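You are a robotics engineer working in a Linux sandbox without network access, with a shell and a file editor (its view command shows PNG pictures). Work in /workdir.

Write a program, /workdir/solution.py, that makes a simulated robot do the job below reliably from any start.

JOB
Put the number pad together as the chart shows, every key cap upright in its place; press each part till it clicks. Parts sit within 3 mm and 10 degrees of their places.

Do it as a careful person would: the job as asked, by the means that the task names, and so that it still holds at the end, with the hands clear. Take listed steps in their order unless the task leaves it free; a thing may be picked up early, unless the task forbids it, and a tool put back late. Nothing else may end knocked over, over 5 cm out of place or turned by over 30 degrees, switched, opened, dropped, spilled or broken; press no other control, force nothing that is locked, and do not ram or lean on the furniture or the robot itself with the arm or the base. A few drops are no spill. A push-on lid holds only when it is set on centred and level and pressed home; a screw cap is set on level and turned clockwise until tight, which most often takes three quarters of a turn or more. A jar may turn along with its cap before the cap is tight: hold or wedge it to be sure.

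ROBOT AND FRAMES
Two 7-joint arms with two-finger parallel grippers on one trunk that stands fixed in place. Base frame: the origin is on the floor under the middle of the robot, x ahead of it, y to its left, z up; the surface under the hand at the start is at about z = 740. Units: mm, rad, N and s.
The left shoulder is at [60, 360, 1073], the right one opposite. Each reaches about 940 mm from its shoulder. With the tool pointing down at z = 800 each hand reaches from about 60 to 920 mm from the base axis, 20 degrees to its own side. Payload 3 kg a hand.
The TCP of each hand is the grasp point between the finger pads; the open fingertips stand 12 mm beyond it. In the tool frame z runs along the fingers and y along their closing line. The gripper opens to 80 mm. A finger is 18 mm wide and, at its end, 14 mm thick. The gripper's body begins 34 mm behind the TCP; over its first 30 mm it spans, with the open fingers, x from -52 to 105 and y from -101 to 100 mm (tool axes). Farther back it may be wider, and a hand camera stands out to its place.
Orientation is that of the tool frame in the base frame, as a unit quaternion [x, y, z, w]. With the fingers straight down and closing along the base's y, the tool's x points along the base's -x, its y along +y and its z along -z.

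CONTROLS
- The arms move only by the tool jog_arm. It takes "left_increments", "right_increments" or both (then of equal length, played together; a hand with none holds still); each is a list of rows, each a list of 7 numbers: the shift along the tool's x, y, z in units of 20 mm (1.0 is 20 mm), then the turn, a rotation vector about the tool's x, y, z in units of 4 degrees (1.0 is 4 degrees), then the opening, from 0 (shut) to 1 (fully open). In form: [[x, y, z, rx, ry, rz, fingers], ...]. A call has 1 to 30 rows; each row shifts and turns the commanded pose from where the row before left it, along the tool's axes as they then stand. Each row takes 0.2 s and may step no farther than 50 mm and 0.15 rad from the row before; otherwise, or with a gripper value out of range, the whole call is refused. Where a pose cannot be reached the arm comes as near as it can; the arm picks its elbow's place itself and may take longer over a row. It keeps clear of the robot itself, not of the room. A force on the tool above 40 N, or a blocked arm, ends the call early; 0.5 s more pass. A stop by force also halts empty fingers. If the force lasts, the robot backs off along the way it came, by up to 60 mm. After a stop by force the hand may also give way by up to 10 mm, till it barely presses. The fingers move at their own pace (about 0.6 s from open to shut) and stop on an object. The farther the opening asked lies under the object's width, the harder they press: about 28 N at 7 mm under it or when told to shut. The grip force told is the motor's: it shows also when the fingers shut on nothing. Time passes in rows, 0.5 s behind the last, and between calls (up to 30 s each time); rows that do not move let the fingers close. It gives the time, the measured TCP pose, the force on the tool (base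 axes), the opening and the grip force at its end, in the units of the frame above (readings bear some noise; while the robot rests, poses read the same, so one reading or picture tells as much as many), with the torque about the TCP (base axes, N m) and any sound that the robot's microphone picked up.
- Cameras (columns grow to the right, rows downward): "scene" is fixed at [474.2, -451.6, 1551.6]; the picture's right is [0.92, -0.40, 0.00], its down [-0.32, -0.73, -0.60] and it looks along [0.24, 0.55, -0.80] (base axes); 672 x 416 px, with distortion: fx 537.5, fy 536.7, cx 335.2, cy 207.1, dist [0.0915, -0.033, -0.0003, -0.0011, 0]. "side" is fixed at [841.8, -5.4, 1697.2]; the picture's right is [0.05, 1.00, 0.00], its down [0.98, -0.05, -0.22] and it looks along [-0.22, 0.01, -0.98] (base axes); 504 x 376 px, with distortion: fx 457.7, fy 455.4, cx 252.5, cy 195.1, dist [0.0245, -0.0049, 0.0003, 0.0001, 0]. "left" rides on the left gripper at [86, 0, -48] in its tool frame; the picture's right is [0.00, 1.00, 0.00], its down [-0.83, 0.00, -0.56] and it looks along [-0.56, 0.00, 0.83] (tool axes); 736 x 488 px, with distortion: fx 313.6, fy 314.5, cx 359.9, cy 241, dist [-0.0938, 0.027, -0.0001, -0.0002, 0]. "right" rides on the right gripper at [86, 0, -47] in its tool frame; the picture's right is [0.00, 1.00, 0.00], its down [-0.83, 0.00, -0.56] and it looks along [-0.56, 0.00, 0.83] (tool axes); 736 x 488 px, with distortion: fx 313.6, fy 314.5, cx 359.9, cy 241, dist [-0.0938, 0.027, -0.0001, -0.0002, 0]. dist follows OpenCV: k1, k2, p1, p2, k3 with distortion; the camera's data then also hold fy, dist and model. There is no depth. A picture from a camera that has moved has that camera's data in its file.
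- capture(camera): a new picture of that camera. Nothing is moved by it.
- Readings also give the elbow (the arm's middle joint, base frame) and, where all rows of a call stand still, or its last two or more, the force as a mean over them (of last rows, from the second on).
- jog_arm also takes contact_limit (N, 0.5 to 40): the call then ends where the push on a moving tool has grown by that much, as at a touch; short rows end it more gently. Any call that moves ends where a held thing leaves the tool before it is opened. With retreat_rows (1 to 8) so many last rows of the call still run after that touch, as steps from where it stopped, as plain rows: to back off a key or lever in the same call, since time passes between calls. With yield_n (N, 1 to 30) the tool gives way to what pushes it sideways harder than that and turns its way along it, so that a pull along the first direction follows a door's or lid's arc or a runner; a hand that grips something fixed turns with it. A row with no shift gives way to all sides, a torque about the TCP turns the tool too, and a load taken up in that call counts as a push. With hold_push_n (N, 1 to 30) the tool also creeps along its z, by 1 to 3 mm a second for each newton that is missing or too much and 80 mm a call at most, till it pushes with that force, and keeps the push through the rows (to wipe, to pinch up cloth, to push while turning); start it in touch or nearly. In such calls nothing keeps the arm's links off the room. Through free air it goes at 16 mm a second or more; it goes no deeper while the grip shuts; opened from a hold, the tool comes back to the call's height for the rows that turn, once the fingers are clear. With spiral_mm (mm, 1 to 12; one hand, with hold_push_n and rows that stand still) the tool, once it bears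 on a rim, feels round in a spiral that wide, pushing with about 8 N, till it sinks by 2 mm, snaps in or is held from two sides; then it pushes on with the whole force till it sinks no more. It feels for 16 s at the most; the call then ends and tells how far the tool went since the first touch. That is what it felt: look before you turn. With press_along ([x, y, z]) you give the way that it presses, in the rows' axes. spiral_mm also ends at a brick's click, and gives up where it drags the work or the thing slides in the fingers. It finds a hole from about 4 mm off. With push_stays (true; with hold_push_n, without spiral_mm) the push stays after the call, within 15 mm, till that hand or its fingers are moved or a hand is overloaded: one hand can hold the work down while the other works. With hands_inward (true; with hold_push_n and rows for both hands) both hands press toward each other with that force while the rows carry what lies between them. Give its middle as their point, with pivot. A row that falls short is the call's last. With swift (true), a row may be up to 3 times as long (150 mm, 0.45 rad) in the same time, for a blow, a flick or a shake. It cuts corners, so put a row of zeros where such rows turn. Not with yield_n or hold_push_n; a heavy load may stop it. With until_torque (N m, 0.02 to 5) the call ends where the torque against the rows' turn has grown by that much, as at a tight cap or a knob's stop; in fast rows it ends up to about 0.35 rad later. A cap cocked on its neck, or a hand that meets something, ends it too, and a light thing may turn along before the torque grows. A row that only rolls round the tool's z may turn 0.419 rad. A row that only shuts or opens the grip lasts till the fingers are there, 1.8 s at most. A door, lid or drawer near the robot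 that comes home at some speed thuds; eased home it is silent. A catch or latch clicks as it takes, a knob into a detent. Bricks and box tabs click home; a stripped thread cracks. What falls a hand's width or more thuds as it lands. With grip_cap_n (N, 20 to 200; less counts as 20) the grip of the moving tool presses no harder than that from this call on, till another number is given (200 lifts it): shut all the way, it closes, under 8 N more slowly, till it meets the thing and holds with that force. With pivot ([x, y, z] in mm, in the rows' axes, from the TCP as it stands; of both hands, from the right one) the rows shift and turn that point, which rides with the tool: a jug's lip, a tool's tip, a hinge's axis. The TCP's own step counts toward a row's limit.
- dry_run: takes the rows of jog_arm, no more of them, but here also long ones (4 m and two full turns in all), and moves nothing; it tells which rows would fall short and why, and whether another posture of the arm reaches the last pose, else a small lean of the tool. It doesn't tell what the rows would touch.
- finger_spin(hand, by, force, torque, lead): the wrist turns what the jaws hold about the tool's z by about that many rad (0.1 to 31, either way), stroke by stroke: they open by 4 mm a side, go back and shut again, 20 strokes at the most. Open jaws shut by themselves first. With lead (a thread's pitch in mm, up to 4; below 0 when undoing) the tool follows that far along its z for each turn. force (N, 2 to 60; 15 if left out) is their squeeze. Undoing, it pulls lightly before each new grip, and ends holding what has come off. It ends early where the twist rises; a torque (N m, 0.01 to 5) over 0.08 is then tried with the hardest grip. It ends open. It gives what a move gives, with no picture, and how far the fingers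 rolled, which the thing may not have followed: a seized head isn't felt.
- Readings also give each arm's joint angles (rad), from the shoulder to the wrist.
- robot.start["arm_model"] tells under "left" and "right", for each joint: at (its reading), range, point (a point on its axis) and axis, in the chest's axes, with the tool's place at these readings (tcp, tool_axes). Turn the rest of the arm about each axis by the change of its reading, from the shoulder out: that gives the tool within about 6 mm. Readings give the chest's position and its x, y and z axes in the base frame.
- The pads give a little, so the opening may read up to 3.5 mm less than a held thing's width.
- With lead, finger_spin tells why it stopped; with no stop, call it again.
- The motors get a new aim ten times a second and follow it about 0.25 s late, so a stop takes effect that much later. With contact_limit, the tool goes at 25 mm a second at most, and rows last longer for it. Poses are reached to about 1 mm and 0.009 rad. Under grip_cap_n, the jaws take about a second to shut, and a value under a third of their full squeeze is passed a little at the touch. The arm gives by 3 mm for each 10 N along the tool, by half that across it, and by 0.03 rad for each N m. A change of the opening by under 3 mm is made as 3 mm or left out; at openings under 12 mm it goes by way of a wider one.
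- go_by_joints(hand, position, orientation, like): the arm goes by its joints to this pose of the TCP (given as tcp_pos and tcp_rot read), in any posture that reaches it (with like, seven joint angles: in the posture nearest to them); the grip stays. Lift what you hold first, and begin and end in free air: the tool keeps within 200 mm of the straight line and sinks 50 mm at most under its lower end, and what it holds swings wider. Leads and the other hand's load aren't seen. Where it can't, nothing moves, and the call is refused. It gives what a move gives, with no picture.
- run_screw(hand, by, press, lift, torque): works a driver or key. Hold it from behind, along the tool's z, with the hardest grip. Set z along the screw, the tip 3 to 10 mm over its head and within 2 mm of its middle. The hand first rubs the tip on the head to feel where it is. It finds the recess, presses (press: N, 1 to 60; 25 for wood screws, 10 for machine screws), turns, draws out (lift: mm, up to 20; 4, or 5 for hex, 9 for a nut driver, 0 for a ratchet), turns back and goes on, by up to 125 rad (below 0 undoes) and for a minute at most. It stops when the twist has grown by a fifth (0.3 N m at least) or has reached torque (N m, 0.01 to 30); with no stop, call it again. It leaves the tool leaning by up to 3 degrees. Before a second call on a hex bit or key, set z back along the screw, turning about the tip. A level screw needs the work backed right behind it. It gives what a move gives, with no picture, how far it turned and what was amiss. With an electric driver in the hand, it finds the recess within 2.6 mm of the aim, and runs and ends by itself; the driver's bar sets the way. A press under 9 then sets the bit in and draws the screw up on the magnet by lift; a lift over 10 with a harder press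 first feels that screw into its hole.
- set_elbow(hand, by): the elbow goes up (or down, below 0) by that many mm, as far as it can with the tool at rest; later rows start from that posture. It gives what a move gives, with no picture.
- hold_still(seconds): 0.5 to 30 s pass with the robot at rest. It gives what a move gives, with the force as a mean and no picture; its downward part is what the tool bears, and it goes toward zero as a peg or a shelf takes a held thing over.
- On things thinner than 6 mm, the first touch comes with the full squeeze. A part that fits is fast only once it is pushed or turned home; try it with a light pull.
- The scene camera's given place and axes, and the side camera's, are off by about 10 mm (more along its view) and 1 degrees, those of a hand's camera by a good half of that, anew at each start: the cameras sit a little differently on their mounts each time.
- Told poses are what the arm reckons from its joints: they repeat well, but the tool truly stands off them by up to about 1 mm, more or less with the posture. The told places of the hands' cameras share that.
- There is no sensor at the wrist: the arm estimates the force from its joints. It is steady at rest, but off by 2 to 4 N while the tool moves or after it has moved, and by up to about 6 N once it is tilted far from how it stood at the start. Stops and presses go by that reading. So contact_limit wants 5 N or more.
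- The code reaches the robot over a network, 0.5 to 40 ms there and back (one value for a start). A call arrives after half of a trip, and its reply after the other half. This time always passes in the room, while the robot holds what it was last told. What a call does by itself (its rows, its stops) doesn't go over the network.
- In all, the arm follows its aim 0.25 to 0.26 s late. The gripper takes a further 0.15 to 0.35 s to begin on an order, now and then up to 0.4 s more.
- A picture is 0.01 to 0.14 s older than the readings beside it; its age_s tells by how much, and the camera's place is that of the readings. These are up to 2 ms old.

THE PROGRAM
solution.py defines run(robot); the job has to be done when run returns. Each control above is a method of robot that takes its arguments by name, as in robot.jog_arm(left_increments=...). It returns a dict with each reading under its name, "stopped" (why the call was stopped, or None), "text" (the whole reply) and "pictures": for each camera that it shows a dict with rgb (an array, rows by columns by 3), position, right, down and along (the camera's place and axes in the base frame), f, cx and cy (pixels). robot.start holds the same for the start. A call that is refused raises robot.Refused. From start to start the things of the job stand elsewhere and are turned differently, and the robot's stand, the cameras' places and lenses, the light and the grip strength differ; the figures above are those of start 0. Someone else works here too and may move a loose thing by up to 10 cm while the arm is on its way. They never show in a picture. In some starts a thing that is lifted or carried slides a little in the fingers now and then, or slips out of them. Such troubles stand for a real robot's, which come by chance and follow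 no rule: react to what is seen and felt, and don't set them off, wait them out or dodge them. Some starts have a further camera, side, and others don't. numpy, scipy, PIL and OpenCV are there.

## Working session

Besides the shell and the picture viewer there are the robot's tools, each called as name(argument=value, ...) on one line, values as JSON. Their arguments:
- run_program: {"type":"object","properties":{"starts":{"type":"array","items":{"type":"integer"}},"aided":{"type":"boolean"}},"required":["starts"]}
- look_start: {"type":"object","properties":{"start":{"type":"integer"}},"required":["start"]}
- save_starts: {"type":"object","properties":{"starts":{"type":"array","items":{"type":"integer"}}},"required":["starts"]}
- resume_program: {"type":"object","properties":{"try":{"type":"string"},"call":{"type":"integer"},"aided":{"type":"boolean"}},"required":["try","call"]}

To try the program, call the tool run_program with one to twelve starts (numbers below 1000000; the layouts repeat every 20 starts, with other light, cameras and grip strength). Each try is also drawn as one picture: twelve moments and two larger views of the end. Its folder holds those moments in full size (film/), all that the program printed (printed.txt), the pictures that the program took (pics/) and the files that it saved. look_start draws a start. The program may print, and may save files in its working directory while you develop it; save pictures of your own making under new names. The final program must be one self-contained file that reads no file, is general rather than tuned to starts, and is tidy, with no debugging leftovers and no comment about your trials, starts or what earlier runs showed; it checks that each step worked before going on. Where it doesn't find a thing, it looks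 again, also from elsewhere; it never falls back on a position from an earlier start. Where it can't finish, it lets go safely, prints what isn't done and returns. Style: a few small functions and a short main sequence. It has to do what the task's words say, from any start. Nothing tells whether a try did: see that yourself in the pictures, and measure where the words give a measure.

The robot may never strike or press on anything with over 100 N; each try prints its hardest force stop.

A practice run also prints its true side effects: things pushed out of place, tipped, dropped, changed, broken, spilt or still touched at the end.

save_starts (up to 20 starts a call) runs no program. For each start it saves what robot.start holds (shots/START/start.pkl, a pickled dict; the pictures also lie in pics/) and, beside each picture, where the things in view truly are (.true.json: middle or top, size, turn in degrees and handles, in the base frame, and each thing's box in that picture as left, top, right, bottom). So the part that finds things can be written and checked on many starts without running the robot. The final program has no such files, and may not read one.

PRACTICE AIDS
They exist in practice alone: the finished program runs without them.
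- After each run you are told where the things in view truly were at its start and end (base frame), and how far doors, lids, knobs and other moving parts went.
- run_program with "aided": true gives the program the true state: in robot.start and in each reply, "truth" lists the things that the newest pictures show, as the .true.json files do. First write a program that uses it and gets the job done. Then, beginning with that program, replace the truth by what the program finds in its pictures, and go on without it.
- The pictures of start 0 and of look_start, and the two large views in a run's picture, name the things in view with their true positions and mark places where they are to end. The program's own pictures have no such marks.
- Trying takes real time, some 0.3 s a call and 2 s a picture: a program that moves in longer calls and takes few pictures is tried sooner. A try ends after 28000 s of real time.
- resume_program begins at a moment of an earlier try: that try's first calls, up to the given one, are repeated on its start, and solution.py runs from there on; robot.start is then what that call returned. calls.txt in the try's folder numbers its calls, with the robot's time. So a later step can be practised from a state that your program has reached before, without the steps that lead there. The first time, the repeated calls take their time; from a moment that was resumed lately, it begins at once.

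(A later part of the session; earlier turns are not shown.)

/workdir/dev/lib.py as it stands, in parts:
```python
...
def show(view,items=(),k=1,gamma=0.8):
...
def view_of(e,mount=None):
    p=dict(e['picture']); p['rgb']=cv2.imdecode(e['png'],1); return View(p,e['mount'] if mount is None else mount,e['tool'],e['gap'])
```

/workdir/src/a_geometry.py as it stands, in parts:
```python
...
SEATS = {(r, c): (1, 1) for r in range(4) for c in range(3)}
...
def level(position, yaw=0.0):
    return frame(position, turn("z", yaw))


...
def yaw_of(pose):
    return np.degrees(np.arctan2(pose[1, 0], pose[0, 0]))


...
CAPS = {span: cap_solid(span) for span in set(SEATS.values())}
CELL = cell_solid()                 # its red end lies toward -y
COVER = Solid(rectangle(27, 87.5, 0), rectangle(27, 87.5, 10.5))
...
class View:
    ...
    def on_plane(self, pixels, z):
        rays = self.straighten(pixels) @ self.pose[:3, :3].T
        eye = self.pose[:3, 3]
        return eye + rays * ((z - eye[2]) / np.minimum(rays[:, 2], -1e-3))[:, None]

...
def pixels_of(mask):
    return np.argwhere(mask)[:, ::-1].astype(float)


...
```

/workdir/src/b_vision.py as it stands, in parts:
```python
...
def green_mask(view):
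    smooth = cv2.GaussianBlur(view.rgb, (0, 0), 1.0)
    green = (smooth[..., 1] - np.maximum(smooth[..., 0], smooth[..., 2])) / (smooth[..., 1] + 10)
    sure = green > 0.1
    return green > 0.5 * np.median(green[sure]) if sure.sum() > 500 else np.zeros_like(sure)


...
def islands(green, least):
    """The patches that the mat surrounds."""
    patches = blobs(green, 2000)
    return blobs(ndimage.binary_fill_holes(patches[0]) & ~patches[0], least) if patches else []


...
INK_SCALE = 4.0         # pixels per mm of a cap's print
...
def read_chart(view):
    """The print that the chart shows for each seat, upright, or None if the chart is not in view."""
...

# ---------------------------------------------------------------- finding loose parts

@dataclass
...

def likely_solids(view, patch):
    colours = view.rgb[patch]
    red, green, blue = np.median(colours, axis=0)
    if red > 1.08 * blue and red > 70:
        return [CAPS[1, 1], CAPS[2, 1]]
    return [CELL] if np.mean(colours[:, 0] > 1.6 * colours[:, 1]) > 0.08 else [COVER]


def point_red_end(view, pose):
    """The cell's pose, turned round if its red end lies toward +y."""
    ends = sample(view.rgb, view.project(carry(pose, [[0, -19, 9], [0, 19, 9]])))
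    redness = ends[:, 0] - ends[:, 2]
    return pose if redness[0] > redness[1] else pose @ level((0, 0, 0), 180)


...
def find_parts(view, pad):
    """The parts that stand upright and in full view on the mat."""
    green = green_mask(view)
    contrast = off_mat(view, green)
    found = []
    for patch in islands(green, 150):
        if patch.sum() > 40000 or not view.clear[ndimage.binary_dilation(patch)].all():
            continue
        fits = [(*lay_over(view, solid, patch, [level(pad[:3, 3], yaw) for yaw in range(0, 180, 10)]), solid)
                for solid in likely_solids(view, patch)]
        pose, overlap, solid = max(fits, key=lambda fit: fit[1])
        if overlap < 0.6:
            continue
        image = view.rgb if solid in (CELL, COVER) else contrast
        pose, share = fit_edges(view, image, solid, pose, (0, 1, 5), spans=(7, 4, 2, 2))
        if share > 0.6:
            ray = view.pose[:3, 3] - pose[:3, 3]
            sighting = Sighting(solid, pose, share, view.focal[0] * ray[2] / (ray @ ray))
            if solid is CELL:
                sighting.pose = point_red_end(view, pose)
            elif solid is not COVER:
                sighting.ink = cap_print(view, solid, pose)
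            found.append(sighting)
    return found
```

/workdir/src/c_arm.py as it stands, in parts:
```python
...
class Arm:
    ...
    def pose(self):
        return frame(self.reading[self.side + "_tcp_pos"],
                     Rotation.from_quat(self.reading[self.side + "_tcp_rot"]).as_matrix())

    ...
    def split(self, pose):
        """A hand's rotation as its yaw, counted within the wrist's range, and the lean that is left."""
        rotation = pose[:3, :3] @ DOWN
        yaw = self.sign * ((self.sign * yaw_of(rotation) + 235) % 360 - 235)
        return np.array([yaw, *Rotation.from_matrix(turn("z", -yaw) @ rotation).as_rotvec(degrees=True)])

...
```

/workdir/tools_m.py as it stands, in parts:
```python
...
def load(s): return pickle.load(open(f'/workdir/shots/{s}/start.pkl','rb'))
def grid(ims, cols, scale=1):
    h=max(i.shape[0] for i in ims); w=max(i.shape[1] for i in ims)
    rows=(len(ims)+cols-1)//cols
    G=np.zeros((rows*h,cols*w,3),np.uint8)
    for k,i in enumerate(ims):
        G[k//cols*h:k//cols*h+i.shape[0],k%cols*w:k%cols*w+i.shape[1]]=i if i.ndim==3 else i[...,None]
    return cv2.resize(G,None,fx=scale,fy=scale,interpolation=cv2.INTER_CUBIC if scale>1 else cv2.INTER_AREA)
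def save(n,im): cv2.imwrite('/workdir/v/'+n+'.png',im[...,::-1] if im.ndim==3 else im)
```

```bash
cd /workdir; for s in 1 2 3 4 5 6; do echo == $s; grep -v '^   [.#]' runs/014_start$s/printed.txt | head -14 | cut -c1-260; done; cat tools_m.py; ls runs/014_start1 runs/014_start1/pics | head -60
```

```text
== 1
free fit right [-4.78 -2.77 -0.59] [ 0.73 -0.04 -0.63] [730.07   5.3  749.47] 0.41143772989986444
felt fit right [-4.92 -2.64 -1.21] [ 0.58  0.03 -0.77] [730.12   5.27 750.3 ] 0.29029823198440363 0.443748249909461
chart True
[([673.4, -100.8], np.float64(1.7)), ([673.4, -216.4], np.float64(1.8)), ([672.0, -156.5], np.float64(2.0)), ([729.2, -215.7], np.float64(1.2)), ([730.8, -157.2], np.float64(1.3)), ([732.9, -99.8], np.float64(1.2)), ([788.9, -156.7], np.float64(0.9)), ([790.6,
[([673.3, -216.2], np.float64(2.1)), ([671.9, -156.3], np.float64(2.4)), ([729.1, -215.6], np.float64(1.8)), ([733.0, -99.6], np.float64(1.6)), ([730.9, -156.9], np.float64(2.0)), ([788.9, -156.4], np.float64(1.3)), ([790.4, -214.2], np.float64(1.2))]
[([847.7, -135.0], np.float64(1.3)), ([729.2, -216.0], np.float64(2.1)), ([733.0, -100.6], np.float64(1.9)), ([730.9, -157.6], np.float64(2.4)), ([790.2, -214.5], np.float64(1.8)), ([788.8, -157.1], np.float64(2.0))]
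[([849.5, -134.6], np.float64(1.7)), ([791.5, -214.3], np.float64(2.4))]
free fit left [ 2.61 -2.93 -9.28] [-0.86  0.17  0.85] [729.78   5.19 749.87] 0.4535155867914712
Traceback (most recent call last):
  File "solution.py", line 736, in run
== 2
free fit right [-2.77 -0.41  0.66] [-0.25  0.71  0.05] [729.46   4.64 750.84] 0.21708329020489772
felt fit right [-2.74 -0.5   1.37] [-0.07  0.71  0.03] [729.42   4.67 749.9 ] 0.8349264904690538 0.2890313164229739
chart True
[([671.9, -101.0], np.float64(1.7)), ([672.9, -216.5], np.float64(1.8)), ([671.0, -156.9], np.float64(2.1)), ([728.4, -215.4], np.float64(1.3)), ([729.8, -156.9], np.float64(1.4)), ([731.7, -99.4], np.float64(1.2)), ([788.0, -155.8], np.float64(0.9)), ([789.6,
[([847.9, -133.6], np.float64(0.8)), ([673.3, -217.4], np.float64(2.0)), ([729.0, -216.2], np.float64(1.8)), ([732.0, -99.9], np.float64(1.7)), ([730.3, -157.6], np.float64(2.0)), ([788.5, -156.5], np.float64(1.3)), ([790.3, -214.2], np.float64(1.2))]
[([848.2, -134.6], np.float64(1.3)), ([732.3, -101.0], np.float64(2.0)), ([790.9, -215.2], np.float64(1.8)), ([789.0, -157.6], np.float64(2.0))]
[([847.7, -135.5], np.float64(1.8))]
free fit left [-0.74  1.97 -7.76] [ 0.1   0.56 -0.45] [730.39   4.24 750.59] 0.324744935433374
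Traceback (most recent call last):
  File "solution.py", line 736, in run
== 3
free fit right [ 2.03 -0.42 -2.13] [-0.01 -0.45  0.75] [730.35   5.29 750.87] 0.43729946081108967
felt fit right [ 1.98 -0.46 -1.87] [ 0.06 -0.42  0.67] [730.33   5.3  750.5 ] -0.5410466655319219 0.44350691186572877
chart True
[([674.5, -100.4], np.float64(1.7)), ([672.9, -215.9], np.float64(1.7)), ([672.3, -156.1], np.float64(2.0)), ([728.6, -216.2], np.float64(1.2)), ([731.1, -157.6], np.float64(1.3)), ([789.3, -157.9], np.float64(0.9)), ([804.8, -114.0], np.float64(0.7)), ([790.0
[([849.4, -135.9], np.float64(0.8)), ([673.1, -215.3], np.float64(2.0)), ([672.6, -155.5], np.float64(2.4)), ([728.9, -215.6], np.float64(1.7)), ([731.5, -156.9], np.float64(1.9)), ([789.6, -157.3], np.float64(1.3)), ([790.3, -215.1], np.float64(1.2)), ([805.3
[([849.0, -135.5], np.float64(1.3)), ([729.0, -214.9], np.float64(2.0)), ([731.6, -156.4], np.float64(2.4)), ([790.1, -214.3], np.float64(1.7)), ([789.5, -156.8], np.float64(1.9)), ([805.1, -113.0], np.float64(1.6))]
[([849.5, -134.9], np.float64(1.7)), ([790.3, -213.8], np.float64(2.2)), ([805.3, -112.4], np.float64(2.0))]
free fit left [-2.98 -0.18 -1.62] [ 0.31 -0.41  0.48] [729.39   4.78 750.9 ] 0.3731615723214532
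Traceback (most recent call last):
  File "solution.py", line 736, in run
== 4
free fit right [ 1.32  2.09 -1.34] [0.32 0.28 0.27] [729.92   4.88 750.91] 0.22551525579632922
felt fit right [ 1.33  2.03 -0.81] [0.46 0.28 0.26] [729.88   4.91 750.2 ] -0.05086064042953766 0.2666429328680421
chart True
[([673.3, -100.7], np.float64(1.7)), ([672.6, -216.1], np.float64(1.7)), ([671.5, -156.4], np.float64(2.0)), ([728.2, -215.9], np.float64(1.3)), ([730.4, -157.3], np.float64(1.4)), ([732.9, -100.0], np.float64(1.2)), ([788.5, -157.2], np.float64(0.9)), ([789.5
[([848.5, -135.5], np.float64(0.8)), ([673.1, -216.3], np.float64(2.0)), ([672.0, -156.6], np.float64(2.3)), ([728.7, -216.0], np.float64(1.7)), ([733.3, -100.2], np.float64(1.7)), ([730.9, -157.5], np.float64(2.0)), ([788.9, -157.3], np.float64(1.3)), ([790.0
[([848.4, -135.3], np.float64(1.3)), ([728.7, -215.9], np.float64(2.0)), ([733.3, -100.0], np.float64(2.0)), ([730.9, -157.4], np.float64(2.3)), ([790.0, -214.8], np.float64(1.7)), ([788.9, -157.1], np.float64(2.0))]
[([848.8, -135.3], np.float64(1.8))]
free fit left [-2.62 -2.46 -2.05] [-0.1   0.3   0.07] [729.48   4.46 750.37] 0.2966108506168604
Traceback (most recent call last):
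  File "solution.py", line 736, in run
== 5
free fit right [1.22 3.54 5.43] [ 0.45 -0.03  0.23] [729.82   5.87 750.29] 0.3237038058244266
felt fit right [1.19 3.57 5.19] [ 0.39 -0.03  0.22] [729.84   5.86 750.6 ] -0.3527279510294959 0.3304401123534591
chart True
[([673.6, -99.8], np.float64(1.8))]
[([849.2, -134.8], np.float64(0.9))]
[([848.9, -134.7], np.float64(1.3))]
[([849.1, -134.4], np.float64(1.8))]
free fit left [-3.01  2.73 12.61] [-0.29 -0.1  -0.56] [729.66   5.06 750.29] 0.23127347772589438
Traceback (most recent call last):
  File "solution.py", line 736, in run
== 6
free fit right [-1.71 -2.01 -2.37] [-0.52 -0.17  0.21] [730.08   4.86 750.75] 0.20858419960731236
felt fit right [-1.66 -2.11 -1.91] [-0.4  -0.19  0.24] [730.04   4.88 750.1 ] -0.2227162372031464 0.24535598338985665
chart True
[([673.6, -100.7], np.float64(1.7)), ([672.6, -216.1], np.float64(1.7)), ([671.6, -156.3], np.float64(2.0)), ([728.2, -216.1], np.float64(1.2)), ([730.6, -157.5], np.float64(1.3)), ([733.2, -100.2], np.float64(1.2)), ([788.7, -157.5], np.float64(0.9)), ([789.8
[([848.9, -135.6], np.float64(0.8)), ([673.0, -215.8], np.float64(2.0)), ([672.2, -156.0], np.float64(2.4)), ([728.8, -215.8], np.float64(1.7)), ([733.7, -99.9], np.float64(1.6)), ([731.1, -157.2], np.float64(1.9)), ([789.2, -157.3], np.float64(1.3)), ([790.1,
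[([848.7, -135.3], np.float64(1.3)), ([728.8, -215.5], np.float64(2.0)), ([733.7, -99.7], np.float64(1.9)), ([731.1, -156.9], np.float64(2.4)), ([790.0, -214.7], np.float64(1.7)), ([789.1, -156.9], np.float64(2.0))]
[([849.1, -135.1], np.float64(1.7)), ([790.4, -214.3], np.float64(2.2))]
free fit left [-0.27  5.01 -3.67] [-0.71  0.27 -0.42] [730.22   4.73 751.2 ] 0.20752215991040396
Traceback (most recent call last):
  File "solution.py", line 736, in run
import pickle, numpy as np, cv2, json
def load(s): return pickle.load(open(f'/workdir/shots/{s}/start.pkl','rb'))
def grid(ims, cols, scale=1):
    h=max(i.shape[0] for i in ims); w=max(i.shape[1] for i in ims)
    rows=(len(ims)+cols-1)//cols
    G=np.zeros((rows*h,cols*w,3),np.uint8)
    for k,i in enumerate(ims):
        G[k//cols*h:k//cols*h+i.shape[0],k%cols*w:k%cols*w+i.shape[1]]=i if i.ndim==3 else i[...,None]
    return cv2.resize(G,None,fx=scale,fy=scale,interpolation=cv2.INTER_CUBIC if scale>1 else cv2.INTER_AREA)
def save(n,im): cv2.imwrite('/workdir/v/'+n+'.png',im[...,::-1] if im.ndim==3 else im)
runs/014_start1:
calls.txt
film
film.png
log.pkl
pics
printed.txt
solution.py

runs/014_start1/pics:
000_left.json
000_left.png
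000_right.json
000_right.png
000_scene.json
000_scene.png
000_side.json
000_side.png
003_right.json
003_right.png
006_right.json
006_right.png
008_right.json
008_right.png
010_right.json
010_right.png
013_right.json
013_right.png
015_right.json
015_right.png
017_right.json
017_right.png
020_right.json
020_right.png
028_right.json
028_right.png
031_right.json
031_right.png
033_right.json
033_right.png
035_right.json
035_right.png
037_right.json
037_right.png
041_left.json
041_left.png
043_left.json
043_left.png
046_left.json
046_left.png
048_left.json
048_left.png
050_left.json
050_left.png
053_left.json
053_left.png
055_left.json
055_left.png
058_left.json
058_left.png
```

```bash
cd /workdir; cat runs/014_start1/printed.txt | cut -c1-200 | head -90
```

```text
   . l [499.6, 339.7, 979.4] [0. 0. 0.] err [-0.4 -0.3 -0.6] F [1.0, -0.4, -0.3] gap 80.1 0.0 t 1.4 
   . r [748.3, 6.1, 897.9] [-0.  0.  0.] err [-0.   0.1 -0. ] F [1.0, 0.0, -0.5] gap 80.1 0.1 t 4.1 
   # picture 0 cal
   . r [760.1, 10.8, 857.4] [-0.  0.  0.] err [-0.8  0.   0.3] F [0.2, 0.7, -1.8] gap 80.1 0.1 t 5.2 
   # picture 1 cal
   . r [751.8, 0.2, 871.0] [-35.   0.  -0.] err [0.6 0.2 0.3] F [0.7, 0.0, -1.4] gap 80.1 0.1 t 7.0 
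   # picture 2 cal
   . r [694.5, 10.6, 877.4] [  0.  -0. -28.] err [-0.1 -0.2  0.2] F [0.9, -0.9, -0.5] gap 80.1 0.1 t 9.1 
   # picture 3 cal
   . r [750.3, 24.8, 865.8] [45.  0. -0.] err [-0.3 -0.8 -0.4] F [-0.4, 0.8, -0.8] gap 80.1 0.1 t 11.4 
   # picture 4 cal
   . r [736.3, 34.1, 861.9] [90.  0.  0.] err [0.5 0.3 0.2] F [0.1, 1.1, -0.3] gap 80.1 0.0 t 13.6 
   # picture 5 cal
   . r [735.6, -25.2, 879.0] [ 90.  -0. -25.] err [-0.2 -0.3 -0.2] F [0.8, -0.1, -0.5] gap 80.1 0.0 t 15.1 
   # picture 6 cal
free fit right [-4.78 -2.77 -0.59] [ 0.73 -0.04 -0.63] [730.07   5.3  749.47] 0.41143772989986444
   . r [719.7, -104.5, 910.1] [0. 0. 0.] err [-0.   0.2 -0.5] F [-0.4, 0.1, -0.7] gap 80.1 0.0 t 18.7 
   # picture 7 cal
   . r [780.2, -75.6, 807.8] [-0. -0.  0.] err [-0.  -1.  -0.1] F [0.0, 0.1, 0.7] gap 45.1 0.0 t 20.4 
   . r [781.0, -74.4, 776.3] [ 0. -0. -0.] err [0.8 0.2 0.7] F [0.6, -0.4, 0.5] gap 25.2 0.2 t 21.2 
   . r [780.0, -74.5, 762.4] [-0.  0.  0.] err [-0.2  0.1  8.8] F [0.0, 0.0, 0.6] gap 0.0 19.1 t 23.8 stopped in row 10 (right hand): the force on the tool changed by as much as was asked; the
   . r [779.7, -75.0, 782.1] [-0.  0.  0.] err [-0.3 -0.5 -0.3] F [0.1, 1.0, -0.1] gap 0.0 18.8 t 24.7 
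felt fit right [-4.92 -2.64 -1.21] [ 0.58  0.03 -0.77] [730.12   5.27 750.3 ] 0.29029823198440363 0.443748249909461
   . r [780.2, -74.8, 811.8] [-0.  0.  0.] err [ 0.2 -0.3  0.6] F [-0.7, 0.1, -0.6] gap 0.0 19.0 t 25.6 
   . r [820.6, -114.3, 950.0] [  0.   0. -28.] err [-0.1 -0.  -0.3] F [1.6, 0.4, -0.5] gap 79.8 0.2 t 27.3 
   # picture 8 chart
chart True
   . r [702.7, -160.0, 834.6] [-0.  0. -0.] err [-0.5  0.  -0.2] F [0.0, 1.3, -1.0] gap 79.8 0.0 t 29.0 
   # picture 9 survey
[([673.4, -100.8], np.float64(1.7)), ([673.4, -216.4], np.float64(1.8)), ([672.0, -156.5], np.float64(2.0)), ([729.2, -215.7], np.float64(1.2)), ([730.8, -157.2], np.float64(1.3)), ([732.9, -99.8], np
   . r [757.9, -160.2, 834.0] [-0. -0.  0.] err [-0.3 -0.5 -0.8] F [-0.2, -0.1, -1.3] gap 79.8 0.0 t 30.3 
   # picture 10 survey
[([673.3, -216.2], np.float64(2.1)), ([671.9, -156.3], np.float64(2.4)), ([729.1, -215.6], np.float64(1.8)), ([733.0, -99.6], np.float64(1.6)), ([730.9, -156.9], np.float64(2.0)), ([788.9, -156.4], np
   . r [817.9, -159.2, 834.5] [-0. -0.  0.] err [-0.3  0.2 -0.3] F [0.9, -1.3, -1.6] gap 79.8 0.0 t 31.6 
   # picture 11 survey
[([847.7, -135.0], np.float64(1.3)), ([729.2, -216.0], np.float64(2.1)), ([733.0, -100.6], np.float64(1.9)), ([730.9, -157.6], np.float64(2.4)), ([790.2, -214.5], np.float64(1.8)), ([788.8, -157.1], n
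   . r [867.6, -169.2, 837.7] [-0.  8. -8.] err [0.7 1.  0.7] F [1.6, 0.3, -0.3] gap 79.8 0.2 t 33.5 
   # picture 12 survey
[([849.5, -134.6], np.float64(1.7)), ([791.5, -214.3], np.float64(2.4))]
   . r [500.9, -340.8, 980.8] [-0.  0.  0.] err [ 0.9 -0.8  0.8] F [0.4, 0.2, -0.4] gap 79.8 0.1 t 37.5 
   . l [747.5, 5.6, 897.6] [-0. -0.  0.] err [-0.8 -0.4 -0.3] F [0.4, 2.6, -1.5] gap 80.1 0.1 t 40.8 
   # picture 13 cal
   . l [757.2, 2.2, 857.8] [0. 0. 0.] err [0.6 0.8 0.7] F [0.2, 0.3, 0.0] gap 80.1 0.0 t 41.9 
   # picture 14 cal
   . l [746.8, 11.2, 870.8] [35. -0.  0.] err [-0.1 -1.   0.1] F [-0.5, 1.6, 0.1] gap 80.1 0.1 t 43.7 
   # picture 15 cal
   . l [690.3, 1.1, 876.7] [ -0.  -0. -28.] err [-0.1 -0.3 -0.5] F [0.9, 0.6, -1.5] gap 80.1 0.0 t 45.8 
   # picture 16 cal
   . l [746.5, -13.0, 866.0] [-45.   0.   0.] err [ 0.2  0.3 -0.2] F [0.2, 0.0, 0.3] gap 80.1 0.1 t 48.1 
   # picture 17 cal
   . l [731.3, -21.8, 862.3] [-90.   0.   0.] err [-0.2 -0.2  0.6] F [1.3, 0.7, -0.4] gap 80.1 0.0 t 50.3 
   # picture 18 cal
   . l [731.9, 38.1, 879.1] [-90.  -0. -25.] err [ 0.4  1.  -0.1] F [0.5, -1.6, 0.1] gap 80.1 0.1 t 51.8 
   # picture 19 cal
free fit left [ 2.61 -2.93 -9.28] [-0.86  0.17  0.85] [729.78   5.19 749.87] 0.4535155867914712
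   . l [719.8, 115.0, 910.5] [ 0. -0. -0.] err [-0.1 -0.2 -0.5] F [0.9, 0.5, -0.9] gap 80.1 0.1 t 55.4 
   # picture 20 cal
Traceback (most recent call last):
  File "solution.py", line 736, in run
    TAG[0] = 'cal'; calibrate(arm, [np.median(guesses[:3], axis=0)] + guesses)
                    ~~~~~~~~~^^^^^^^^^^^^^^^^^^^^^^^^^^^^^^^^^^^^^^^^^^^^^^^^^
  File "solution.py", line 692, in calibrate
    mat_z = feel_mat(arm, look_at(arm, carry(arm.pad, [0, 110 * arm.sign, 0]), 230))
  File "solution.py", line 674, in feel_mat
    raise Trouble("the mat could not be felt")
<run_path>.Trouble: the mat could not be felt
```

```bash
cd /workdir; cat > dev/t5.py <<'E'
from lib import *
def rl(n,s): return pickle.load(open(f'/workdir/runs/{n:03d}_start{s}/log.pkl','rb'))
ims=[]
for s,i in ((1,20),(5,10),(2,11),(1,12)):
    v=view_of(rl(14,s)[i]); g=green_mask(v)
    ims+= [show(v,gamma=1), (g*255).astype(np.uint8)]
save('a',grid(ims,4,0.62))
E
cd dev && python t5.py
```

```text
(no output)
```

View /workdir/v/a.png

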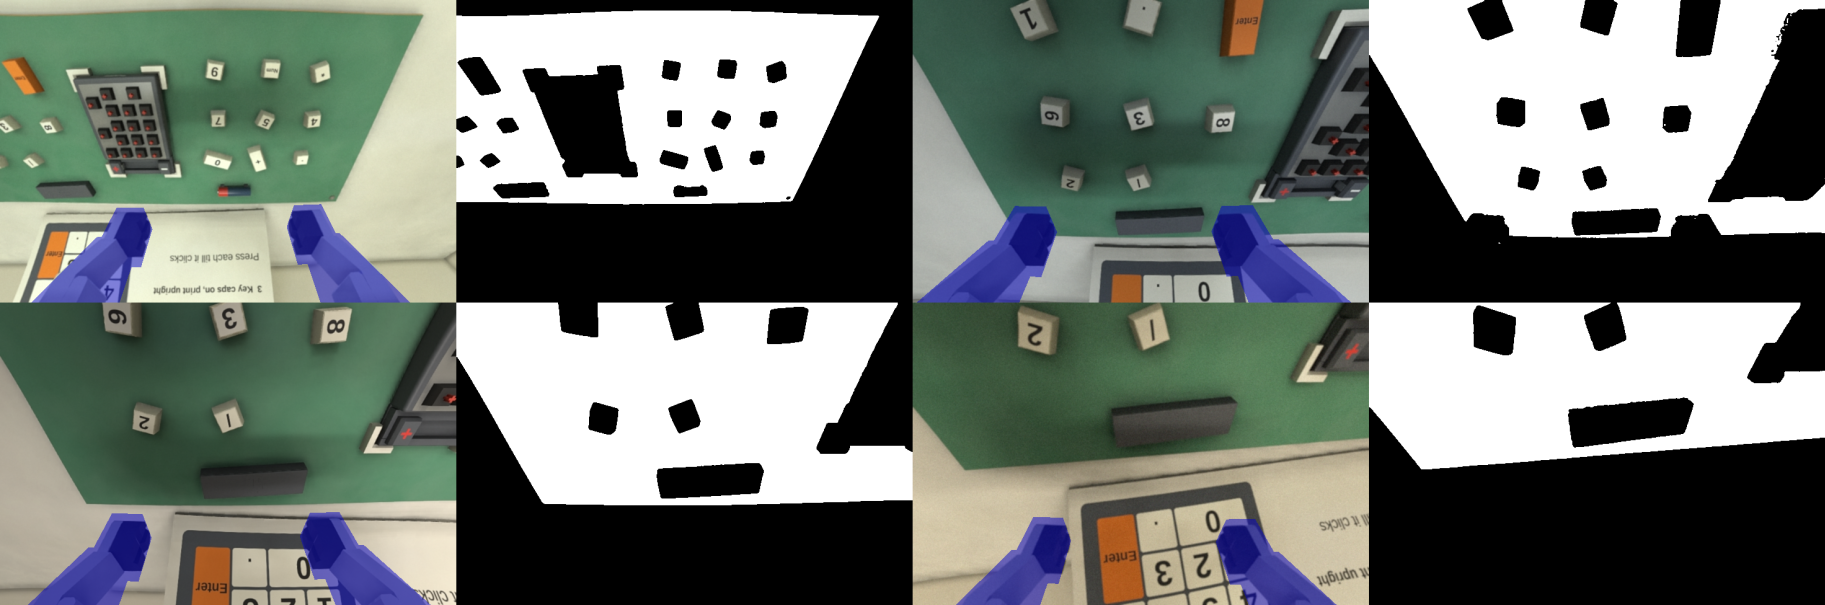

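```bash
cd /workdir; python - <<'E'
import re
p='src/b_vision.py'; s=open(p).read()
old=s[s.index('def likely_solids'):s.index('def point_red_end')]
new='''def likely_solids(view, patch, green):
    """Caps are far lighter than the mat around them, the cell has a red end, the cover is dark."""
    around = ndimage.binary_dilation(patch, iterations=6) & green
    red = view.rgb[patch][:, 0]
    if np.percentile(red, 60) > 2.0 * np.median(view.rgb[around][:, 0]):
        return [CAPS[1, 1], CAPS[2, 1], CELL]
    return [CELL, COVER]


'''
s=s.replace(old,new).replace('likely_solids(view, patch)]','likely_solids(view, patch, green)]')
open(p,'w').write(s)
E
cat >> dev/lib.py <<'E'
def rl(n,s): return pickle.load(open(f'/workdir/runs/{n:03d}_start{s}/log.pkl','rb'))
def up(im,k): return cv2.resize(im,None,fx=k,fy=k,interpolation=cv2.INTER_CUBIC)
E
cat > dev/t6.py <<'E'
from lib import *
for s in range(1,7):
    L=rl(14,s); 
    for i in (9,10,11,12,20):
        v=view_of(L[i]); g=green_mask(v); out=[]
        for patch in islands(g,150):
            around = ndimage.binary_dilation(patch, iterations=6) & g
            c=v.on_plane([pixels_of(patch).mean(0)],755)[0]
            out.append(f"({c[0]:.0f},{c[1]:.0f}):{np.percentile(v.rgb[patch][:,0],60)/np.median(v.rgb[around][:,0]):.1f}")
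        t=time.time(); f=find_parts(v,L[i]['pad']); 
        print(s,i,len(out),len(f),f'{time.time()-t:.2f}s',' '.join(out))
E
cd dev && python t6.py
```

```text
1 9 9 5 0.21s (628,-259):2.6 (672,-101):2.7 (673,-216):2.9 (671,-157):3.5 (728,-215):2.3 (730,-157):2.1 (732,-100):1.8 (788,-157):1.8 (790,-214):1.9
1 10 8 8 0.18s (849,-133):1.1 (673,-216):3.4 (672,-157):3.6 (729,-215):2.7 (732,-100):2.2 (730,-157):2.9 (788,-156):2.4 (790,-214):2.4
1 11 6 6 0.14s (848,-134):1.1 (729,-216):3.3 (732,-101):2.7 (731,-158):3.5 (790,-214):2.6 (788,-157):3.0
1 12 2 2 0.06s (849,-136):1.5 (791,-214):3.4
1 20 15 13 0.31s (727,4):1.2 (671,-99):2.2 (850,-140):1.1 (790,110):2.5 (674,222):2.9 (852,133):0.9 (672,168):2.9 (788,164):2.8 (673,110):2.9 (730,168):2.4 (730,226):2.3 (732,-100):1.8 (728,113):2.7 (788,225):2.5 (788,-158):2.0
2 9 9 5 0.19s (628,-260):2.8 (670,-102):2.7 (672,-216):3.3 (670,-157):3.7 (727,-215):2.5 (729,-157):2.3 (731,-100):1.8 (787,-156):1.9 (789,-213):1.9
2 10 7 7 0.16s (848,-133):1.1 (673,-217):3.6 (728,-216):3.1 (731,-100):2.4 (730,-157):3.3 (787,-156):2.6 (789,-214):2.6
2 11 4 4 0.10s (848,-134):1.1 (732,-101):3.2 (790,-215):3.0 (788,-158):3.2
2 12 1 1 0.04s (847,-136):1.4
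2 20 15 13 0.31s (729,3):1.3 (673,-102):2.3 (851,-138):1.1 (790,110):2.7 (851,134):0.9 (673,221):3.0 (671,167):2.9 (787,164):2.9 (673,109):3.1 (734,-101):1.8 (729,226):2.4 (730,168):2.6 (728,112):2.8 (790,-159):2.0 (787,225):2.6
3 9 2 2 0.06s (849,-134):1.2 (852,139):0.9
3 10 9 5 0.19s (627,-258):2.7 (673,-101):2.7 (672,-216):2.9 (672,-156):3.5 (728,-216):2.2 (731,-157):2.1 (789,-158):1.8 (805,-114):1.7 (790,-216):1.8
3 11 8 7 0.18s (850,-135):1.1 (673,-215):3.4 (672,-155):3.6 (728,-215):2.7 (731,-157):3.1 (789,-157):2.4 (790,-215):2.4 (805,-113):1.9
3 12 6 6 0.14s (849,-135):1.2 (728,-215):3.5 (731,-156):3.6 (790,-214):2.8 (789,-157):3.1 (805,-113):2.6
3 20 10 1 0.16s (746,15):1.1 (855,-133):1.1 (677,-105):1.6 (809,-116):1.7 (736,-162):1.7 (795,-161):1.7 (676,-162):1.8 (796,-220):1.7 (677,-223):1.7 (734,-222):1.7
4 9 9 8 0.21s (627,-259):2.9 (672,-101):2.8 (672,-216):3.5 (671,-156):3.6 (727,-216):2.1 (730,-157):2.4 (732,-100):2.1 (788,-157):2.1 (789,-215):2.0
4 10 8 8 0.18s (849,-135):1.1 (673,-216):3.4 (672,-157):3.7 (728,-216):3.2 (733,-100):2.7 (730,-157):3.4 (788,-157):2.7 (789,-215):2.5
4 11 6 6 0.14s (848,-135):1.1 (728,-216):3.8 (733,-100):3.3 (731,-157):3.9 (790,-215):3.1 (788,-157):3.3
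4 12 1 1 0.04s (848,-135):1.3
4 20 15 13 0.31s (727,4):1.2 (672,-101):2.4 (849,-135):1.1 (788,110):2.9 (850,135):0.8 (673,221):3.1 (670,168):3.2 (786,164):3.1 (672,109):3.2 (729,168):2.6 (728,226):2.5 (733,-100):1.9 (727,112):2.9 (786,225):2.7 (789,-157):2.1
5 9 8 8 0.19s (672,-100):2.8 (672,-215):3.4 (671,-155):3.4 (727,-215):2.3 (730,-157):2.3 (733,-99):2.1 (789,-157):2.3 (790,-215):2.2
5 10 6 6 0.14s (850,-134):1.1 (728,-215):3.1 (731,-156):3.2 (734,-99):2.7 (789,-156):2.7 (789,-214):2.3
5 11 4 4 0.10s (849,-134):1.1 (734,-99):3.1 (790,-214):2.9 (789,-156):3.1
5 12 1 1 0.04s (849,-134):1.3
5 20 14 10 0.28s (726,5):1.3 (849,-137):1.1 (789,110):2.9 (674,222):3.1 (671,168):3.3 (851,134):0.8 (673,110):3.3 (787,165):3.1 (729,227):2.3 (732,-99):1.7 (730,169):2.6 (727,113):3.1 (787,225):2.5 (788,-157):1.9
6 9 9 8 0.21s (627,-259):2.9 (672,-101):2.8 (672,-216):3.5 (671,-156):3.6 (727,-216):2.4 (730,-157):2.3 (733,-100):2.0 (788,-157):2.1 (789,-215):2.2
6 10 8 8 0.18s (849,-135):1.1 (673,-215):3.6 (672,-156):3.8 (728,-215):3.2 (733,-100):2.6 (731,-157):3.4 (788,-157):2.7 (789,-215):2.4
6 11 6 6 0.15s (848,-135):1.1 (728,-215):4.0 (733,-100):3.3 (731,-157):3.9 (790,-214):3.2 (789,-157):3.3
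6 12 2 2 0.06s (849,-135):1.4 (790,-214):3.6
6 20 15 11 0.30s (729,5):1.3 (675,-101):2.4 (853,-135):1.1 (790,111):2.9 (673,222):3.1 (671,168):3.3 (787,165):3.1 (851,136):0.8 (673,109):3.3 (728,227):2.2 (730,169):2.6 (736,-100):1.7 (728,113):3.0 (786,226):2.5 (792,-157):1.9
```

```bash
cd /workdir; python - <<'E'
p='src/b_vision.py'; s=open(p).read()
old=s[s.index('def likely_solids'):s.index('def point_red_end')]
s=s.replace(old,'').replace('for solid in likely_solids(view, patch, green)]','for solid in (CAPS[1, 1], CAPS[2, 1], CELL, COVER)]')
open(p,'w').write(s)
E
cat > dev/t6.py <<'E'
from lib import *
N={CAPS[1,1]:'c',CAPS[2,1]:'L',CELL:'CELL',COVER:'COV'}
for s in range(1,7):
    L=rl(14,s); 
    for i in range(len(L)):
        if L[i]['tag']!='survey' and i!=20: continue
        v=view_of(L[i]); g=green_mask(v)
        t=time.time(); f=find_parts(v,L[i]['pad']); 
        print(s,i,len(islands(g,150)),len(f),f'{time.time()-t:.2f}s',' '.join(f"{N[x.solid]}({x.pose[0,3]:.0f},{x.pose[1,3]:.0f}){x.share:.2f}" for x in f))
L=rl(14,1)
ch=read_chart(view_of(L[8]))
ims=[(255*(1-k)).astype(np.uint8) for k in ch.values()]
cp=[]
for i in (9,10,11,12,20):
    for f in find_parts(view_of(L[i]),L[i]['pad']):
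        if f.ink is not None: cp.append(up((255*(1-f.ink)).astype(np.uint8),1))
save('a',grid(ims+cp,17,1))
E
cd dev && python t6.py
```

```text
1 9 9 8 0.24s L(673,-101)1.00 c(673,-216)1.00 c(672,-156)0.97 c(729,-216)0.99 c(731,-157)1.00 c(733,-100)0.93 c(789,-157)0.96 c(791,-214)0.96
1 10 8 8 0.20s COV(848,-134)0.94 c(673,-216)0.96 c(672,-156)0.95 c(729,-216)0.99 c(733,-100)0.94 c(731,-157)1.00 c(789,-156)1.00 c(790,-214)0.97
1 11 6 6 0.16s COV(848,-135)0.81 c(729,-216)0.99 c(733,-101)0.92 c(731,-158)1.00 c(790,-214)1.00 c(789,-157)0.99
1 12 2 2 0.08s COV(849,-135)0.87 c(791,-214)1.00
1 20 15 14 0.34s L(673,-100)1.00 COV(849,-137)1.00 L(790,110)1.00 c(675,222)1.00 CELL(847,133)0.63 c(672,168)1.00 L(789,164)0.77 c(673,110)0.75 c(731,169)1.00 c(730,227)1.00 c(733,-100)1.00 c(729,112)0.74 c(789,225)1.00 c(788,-158)1.00
2 9 9 8 0.22s L(672,-101)1.00 c(673,-217)1.00 c(671,-157)1.00 c(728,-215)0.99 c(730,-157)1.00 c(732,-99)0.94 c(788,-156)1.00 c(790,-213)0.95
2 10 7 7 0.17s COV(848,-134)0.99 c(673,-217)1.00 c(729,-216)1.00 c(732,-100)0.99 c(730,-158)1.00 c(789,-156)1.00 c(790,-214)1.00
2 11 4 4 0.11s COV(848,-135)0.99 c(732,-101)1.00 c(791,-215)1.00 c(789,-158)1.00
2 12 1 1 0.05s COV(848,-135)0.96
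2 20 15 14 0.34s L(675,-101)0.99 COV(850,-136)1.00 L(790,110)0.98 CELL(846,134)0.63 c(674,221)1.00 c(672,167)1.00 L(788,164)0.78 c(673,109)0.89 c(734,-101)1.00 c(729,226)0.97 c(730,168)1.00 c(728,112)0.96 c(790,-158)1.00 c(787,225)1.00
3 10 9 8 0.22s L(674,-100)1.00 c(673,-216)1.00 c(672,-156)1.00 c(729,-216)1.00 c(731,-158)1.00 c(789,-158)1.00 c(805,-114)0.97 c(790,-216)0.96
3 11 8 8 0.20s COV(849,-136)1.00 c(673,-215)1.00 c(673,-155)1.00 c(729,-216)1.00 c(732,-157)0.99 c(790,-157)1.00 c(790,-215)1.00 c(805,-113)1.00
3 12 6 6 0.15s COV(849,-136)0.98 c(729,-215)1.00 c(732,-156)1.00 c(790,-214)1.00 c(790,-157)1.00 c(805,-113)1.00
3 13 3 3 0.10s COV(849,-135)0.91 c(790,-214)1.00 c(805,-112)1.00
3 20 10 9 0.24s COV(854,-137)1.00 L(677,-106)0.98 c(809,-117)1.00 c(735,-163)0.96 c(794,-162)1.00 c(675,-163)0.92 c(796,-221)1.00 c(677,-224)0.97 c(734,-223)0.99
4 9 9 8 0.22s L(673,-101)1.00 c(673,-216)1.00 c(672,-156)1.00 c(728,-216)0.99 c(730,-157)1.00 c(733,-100)0.90 c(789,-157)0.99 c(789,-215)0.95
4 10 8 8 0.20s COV(849,-135)1.00 c(673,-216)1.00 c(672,-157)1.00 c(729,-216)1.00 c(733,-100)0.96 c(731,-158)1.00 c(789,-157)1.00 c(790,-215)1.00
4 11 6 6 0.15s COV(848,-135)1.00 c(729,-216)1.00 c(733,-100)0.97 c(731,-157)1.00 c(790,-215)1.00 c(789,-157)1.00
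4 12 1 1 0.05s COV(849,-135)0.96
4 20 15 14 0.33s L(674,-100)1.00 COV(848,-134)1.00 L(789,111)0.99 CELL(844,134)0.66 c(673,222)1.00 c(671,168)1.00 L(787,164)0.73 c(672,109)0.85 c(729,168)1.00 c(728,226)1.00 c(733,-99)0.99 c(727,112)0.70 c(786,225)1.00 c(789,-156)0.99
5 9 8 8 0.20s L(674,-100)1.00 c(672,-215)1.00 c(672,-155)0.99 c(728,-215)1.00 c(730,-157)1.00 c(733,-99)0.86 c(789,-157)1.00 c(789,-214)0.96
5 10 6 6 0.15s COV(849,-135)1.00 c(729,-215)1.00 c(731,-156)0.99 c(734,-99)0.97 c(789,-156)1.00 c(790,-214)0.97
5 11 4 4 0.11s COV(849,-135)0.99 c(734,-99)0.99 c(790,-214)1.00 c(789,-156)1.00
5 12 1 1 0.05s COV(849,-134)0.96
5 20 14 12 0.32s COV(848,-135)1.00 L(789,111)1.00 c(674,222)1.00 c(672,168)1.00 c(673,110)0.92 L(788,165)0.62 c(729,227)1.00 c(732,-99)0.99 c(730,169)1.00 c(728,113)0.92 c(787,225)0.99 c(788,-156)1.00
6 9 9 8 0.21s L(674,-101)1.00 c(673,-216)1.00 c(672,-156)1.00 c(728,-216)1.00 c(731,-158)0.99 c(733,-100)0.84 c(789,-158)0.97 c(790,-215)0.88
6 10 8 8 0.20s COV(849,-136)0.97 c(673,-216)1.00 c(672,-156)1.00 c(729,-216)1.00 c(734,-100)0.93 c(731,-157)1.00 c(789,-157)1.00 c(790,-215)0.99
6 11 6 6 0.15s COV(849,-135)0.94 c(729,-216)1.00 c(734,-100)0.87 c(731,-157)1.00 c(790,-215)1.00 c(789,-157)1.00
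6 12 2 2 0.08s COV(849,-135)0.93 c(790,-214)1.00
6 20 15 13 0.34s L(676,-100)1.00 COV(851,-133)1.00 L(790,111)0.98 c(673,221)1.00 c(671,168)1.00 L(788,166)0.73 c(673,109)0.74 c(728,227)0.99 c(730,169)1.00 c(735,-99)0.99 c(728,113)0.84 c(786,226)1.00 c(792,-155)1.00
```

View /workdir/v/a.png

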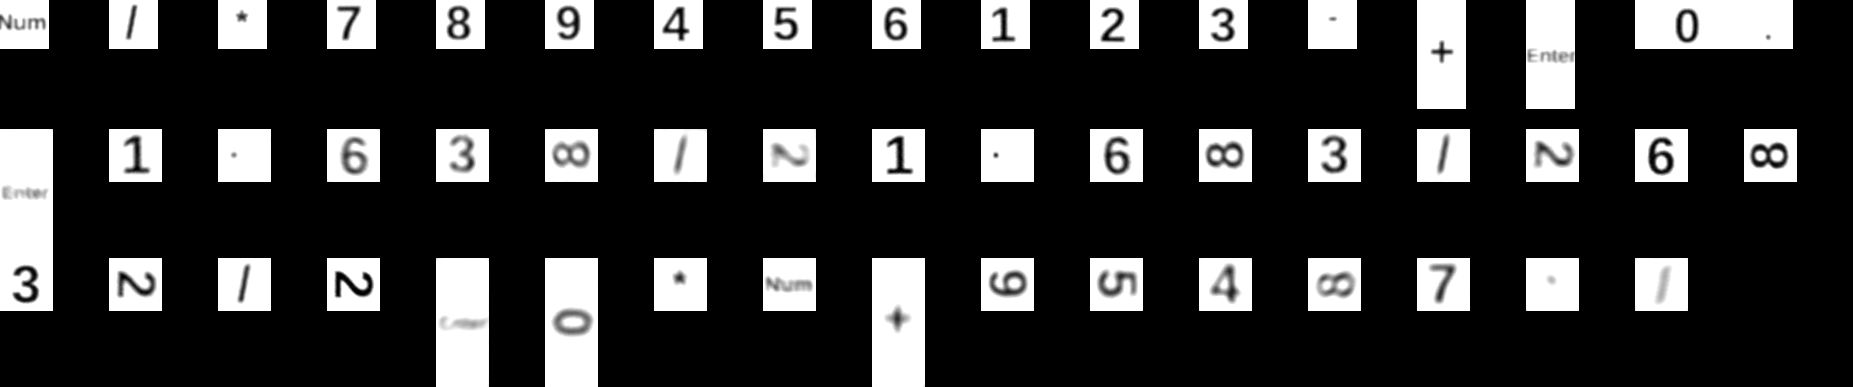

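```bash
cd /workdir; python - <<'E'
p='src/b_vision.py'; s=open(p).read()
new='''def likeness(ink, model):
    """How well a cap's print agrees with one of the chart's, over small changes of size and place."""
    ink = cv2.GaussianBlur(ink, (0, 0), 0.8)
    size = np.add(ink.shape[::-1], 6)
    shifts = np.arange(-3, 4) ** 2
    best = 0.0
    for scale in (0.95, 1.0, 1.05, 1.1, 1.15):
        offset = (size - 1) / 2 - scale * np.subtract(model.shape[::-1], 1) / 2
        sized = cv2.warpAffine(model, np.c_[scale * np.eye(2), offset], tuple(size))
        scores = cv2.matchTemplate(cv2.GaussianBlur(sized, (0, 0), 0.8), ink, cv2.TM_CCORR_NORMED)
        best = max(best, float((scores - 0.004 * (shifts + shifts[:, None])).max()))
    return best


def readings_of(ink, pose, pad, prints):
    """For each seat that the cap would fit: how badly its print fits, and its pose with the print upright.

    Where a print looks alike both ways up, the way that needs less turning is taken."""
    readings = {}
    for quarters in range(4):
        turned, upright = np.rot90(ink, -quarters).copy(), pose @ level((0, 0, 0), 90 * quarters)
        span = tuple(1 + int(side > 20 * INK_SCALE) for side in turned.shape)
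        for seat in (seat for seat in SEATS if SEATS[seat] == span):
            misfit = 1 - likeness(turned, prints[seat]) + 0.015 * (1 - upright[:3, 0] @ pad[:3, 0])
            if seat not in readings or misfit < readings[seat][0]:
                readings[seat] = misfit, upright
    return readings


# ---------------------------------------------------------------- finding loose parts
'''
s=s.replace('# ---------------------------------------------------------------- finding loose parts\n',new)
open(p,'w').write(s)
E
cat >> dev/lib.py <<'E'
NAMES=dict(zip([(0,0),(0,1),(0,2),(0,3),(1,0),(1,1),(1,2),(1.5,3),(2,0),(2,1),(2,2),(3,0),(3,1),(3,2),(3.5,3),(4,0.5),(4,2)],'Num / * - 7 8 9 + 4 5 6 1 2 3 Ent 0 .'.split()))
TRUE={'9':(673,110),'Num':(672,168),'*':(674,222),'7':(728,113),'5':(730,169),'4':(729,227),'0':(790,111),'+':(789,165),'-':(787,226),'Ent':(673,-101),'.':(672,-157),'1':(673,-216),'8':(733,-100),'3':(731,-157),'6':(729,-216),'/':(789,-157),'2':(790,-215)}
def true_name(p):
    n=min(TRUE,key=lambda k:np.hypot(*(np.array(TRUE[k])-p[:2,3]))); return n if np.hypot(*(np.array(TRUE[n])-p[:2,3]))<9 else '?'
E
cat > dev/t7.py <<'E'
from lib import *
from collections import defaultdict
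R=defaultdict(list)
for s in range(1,7):
    L=rl(14,s)
    ch=[read_chart(view_of(e)) for e in L if e['tag']=='chart'][-1]
    for i in range(len(L)):
        if L[i]['tag']!='survey' and i!=20: continue
        v=view_of(L[i]); pad=L[i]['pad']
        for f in find_parts(v,pad):
            if f.ink is None or f.sharpness<1.1: continue
            n=true_name(f.pose); res=[]
            for q in range(4):
                t=np.rot90(f.ink,-q).copy(); span=tuple(1+int(x>80) for x in t.shape)
                for seat in SEATS:
                    if SEATS[seat]==span: res.append((1-likeness(t,ch[seat]),NAMES[seat],(yaw_of(f.pose)+90*q+180)%360-180))
            res.sort(); R[n].append((f.sharpness,s,res[:3]))
for n in R:
    print(n)
    for sh,s,res in sorted(R[n])[::-1][::max(1,len(R[n])//5)]: print(f'   s{s} {sh:.1f}',' | '.join(f'{b} {c:.0f} {a:.3f}' for a,b,c in res))
E
cd dev && python t7.py
```

```text
Ent
   s5 1.8 Ent 6 0.056 | Ent -174 0.254 | + 6 0.453
   s4 1.7 Ent 6 0.078 | Ent -174 0.249 | + 6 0.474
   s2 1.7 Ent 7 0.069 | Ent -173 0.260 | + 7 0.428
   s3 1.7 Ent 6 0.062 | Ent -174 0.242 | + 6 0.417
   s6 1.7 Ent 6 0.075 | Ent -174 0.233 | + 6 0.461
   s1 1.7 Ent 6 0.064 | Ent -174 0.198 | + 6 0.374
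1
   s1 2.1 1 16 0.045 | 1 -164 0.130 | 3 16 0.247
   s6 2.0 1 15 0.067 | 1 -165 0.158 | 3 15 0.264
   s4 2.0 1 15 0.086 | 1 -165 0.165 | 3 15 0.257
   s5 1.8 1 15 0.067 | 1 -165 0.138 | 3 15 0.250
   s4 1.7 1 15 0.101 | 1 -165 0.148 | 3 15 0.245
   s3 1.7 1 15 0.072 | 1 -165 0.142 | 3 15 0.244
.
   s1 2.4 . -15 0.010 | * 165 0.228 | - 165 0.389
   s3 2.4 . -16 0.020 | - 164 0.214 | * 164 0.250
   s5 2.1 . -16 0.037 | * 164 0.225 | - 164 0.382
   s4 2.0 . -16 0.023 | - 164 0.175 | * 164 0.272
   s6 2.0 . -15 0.027 | - 165 0.197 | * 165 0.237
6
   s1 2.1 6 80 0.011 | 9 -100 0.014 | 5 80 0.103
   s4 2.0 9 -100 0.017 | 6 80 0.019 | 5 80 0.112
   s1 1.8 6 81 0.016 | 9 -99 0.017 | 5 81 0.105
   s3 1.7 6 80 0.014 | 9 -100 0.018 | 5 80 0.105
   s4 1.3 9 -100 0.026 | 6 80 0.030 | 8 -100 0.124
   s3 1.2 9 -100 0.027 | 6 80 0.029 | 5 80 0.118
3
   s1 2.4 3 17 0.011 | 8 17 0.116 | 9 17 0.157
   s4 2.3 3 16 0.005 | 8 16 0.119 | 9 16 0.155
   s4 2.0 3 16 0.009 | 8 16 0.113 | 9 16 0.154
   s3 1.9 3 16 0.012 | 8 16 0.110 | 9 16 0.158
   s4 1.4 3 16 0.033 | 8 16 0.112 | 9 16 0.139
   s6 1.3 3 16 0.030 | 8 16 0.107 | 9 16 0.153
8
   s5 2.0 8 96 0.025 | 6 96 0.082 | 9 -84 0.095
   s6 1.9 8 95 0.025 | 6 95 0.078 | 8 -85 0.098
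   s2 1.7 8 96 0.027 | 6 96 0.077 | 8 -84 0.080
   s1 1.6 8 96 0.027 | 6 96 0.081 | 8 -84 0.087
   s2 1.2 8 96 0.046 | 8 -84 0.067 | 6 96 0.094
/
   s5 2.1 / 21 0.030 | / -159 0.043 | 1 -159 0.290
   s4 2.0 / 22 0.049 | / -158 0.076 | 1 -158 0.305
   s6 2.0 / 22 0.029 | / -158 0.058 | 1 -158 0.295
   s5 1.4 / 22 0.033 | / -158 0.054 | 7 22 0.287
   s4 1.3 / 22 0.051 | / -158 0.090 | 7 22 0.305
   s3 1.3 / 22 0.024 | / -158 0.085 | 7 22 0.269
2
   s1 2.4 2 -17 0.024 | 3 -17 0.161 | 2 163 0.167
   s5 1.8 2 -18 0.023 | 2 162 0.162 | 3 -18 0.169
   s6 1.7 2 -18 0.027 | 3 -18 0.159 | 2 162 0.161
   s5 1.2 2 -18 0.035 | 2 162 0.151 | 3 -18 0.176
   s1 1.2 2 -17 0.039 | 2 163 0.133 | 3 -17 0.185
*
   s5 1.2 * 21 0.025 | - 21 0.193 | 4 -159 0.451
   s6 1.1 * 22 0.036 | - 22 0.212 | 4 -158 0.458
   s4 1.1 * 21 0.040 | - 21 0.193 | . -159 0.415
   s1 1.1 * 22 0.023 | - 22 0.160 | 4 -158 0.426
   s2 1.1 * 22 0.039 | - 22 0.167 | . -158 0.419
Num
   s5 1.4 Num -3 0.097 | Num 177 0.197 | 1 87 0.358
   s4 1.4 Num -3 0.129 | Num 177 0.207 | / 87 0.277
   s6 1.3 Num -2 0.099 | Num 178 0.209 | 1 -92 0.322
   s1 1.3 Num -2 0.073 | Num 178 0.171 | 1 88 0.239
   s2 1.3 Num -2 0.117 | Num 178 0.218 | 1 88 0.285
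9
   s5 1.5 9 -11 0.014 | 6 169 0.026 | 5 169 0.115
   s4 1.4 9 -12 0.031 | 6 168 0.035 | 5 168 0.126
   s6 1.4 9 -10 0.014 | 6 170 0.023 | 8 -10 0.114
   s1 1.4 9 -11 0.007 | 6 169 0.021 | 5 169 0.109
   s2 1.4 9 -11 0.016 | 6 169 0.025 | 5 169 0.115
5
   s5 1.2 5 -22 0.012 | 6 -22 0.078 | 9 158 0.114
   s6 1.2 5 -22 0.012 | 6 -22 0.075 | 9 158 0.119
   s4 1.2 5 -22 0.021 | 6 -22 0.080 | 8 -22 0.126
   s2 1.1 5 -22 0.011 | 6 -22 0.075 | 9 158 0.114
   s1 1.1 5 -22 0.024 | 6 -22 0.079 | 8 -22 0.122
7
   s5 1.3 7 1 0.046 | 2 -179 0.225 | 2 1 0.247
   s4 1.2 7 1 0.035 | 2 -179 0.226 | 2 1 0.240
   s6 1.2 7 2 0.063 | 2 -178 0.231 | 2 2 0.249
   s2 1.2 7 1 0.038 | 2 -179 0.231 | 2 1 0.246
   s1 1.2 7 -0 0.031 | 2 180 0.218 | 7 180 0.227
?
   s3 2.0 8 78 0.024 | 6 78 0.084 | 8 -102 0.105
   s3 1.6 8 78 0.028 | 6 78 0.087 | 8 -102 0.089
```

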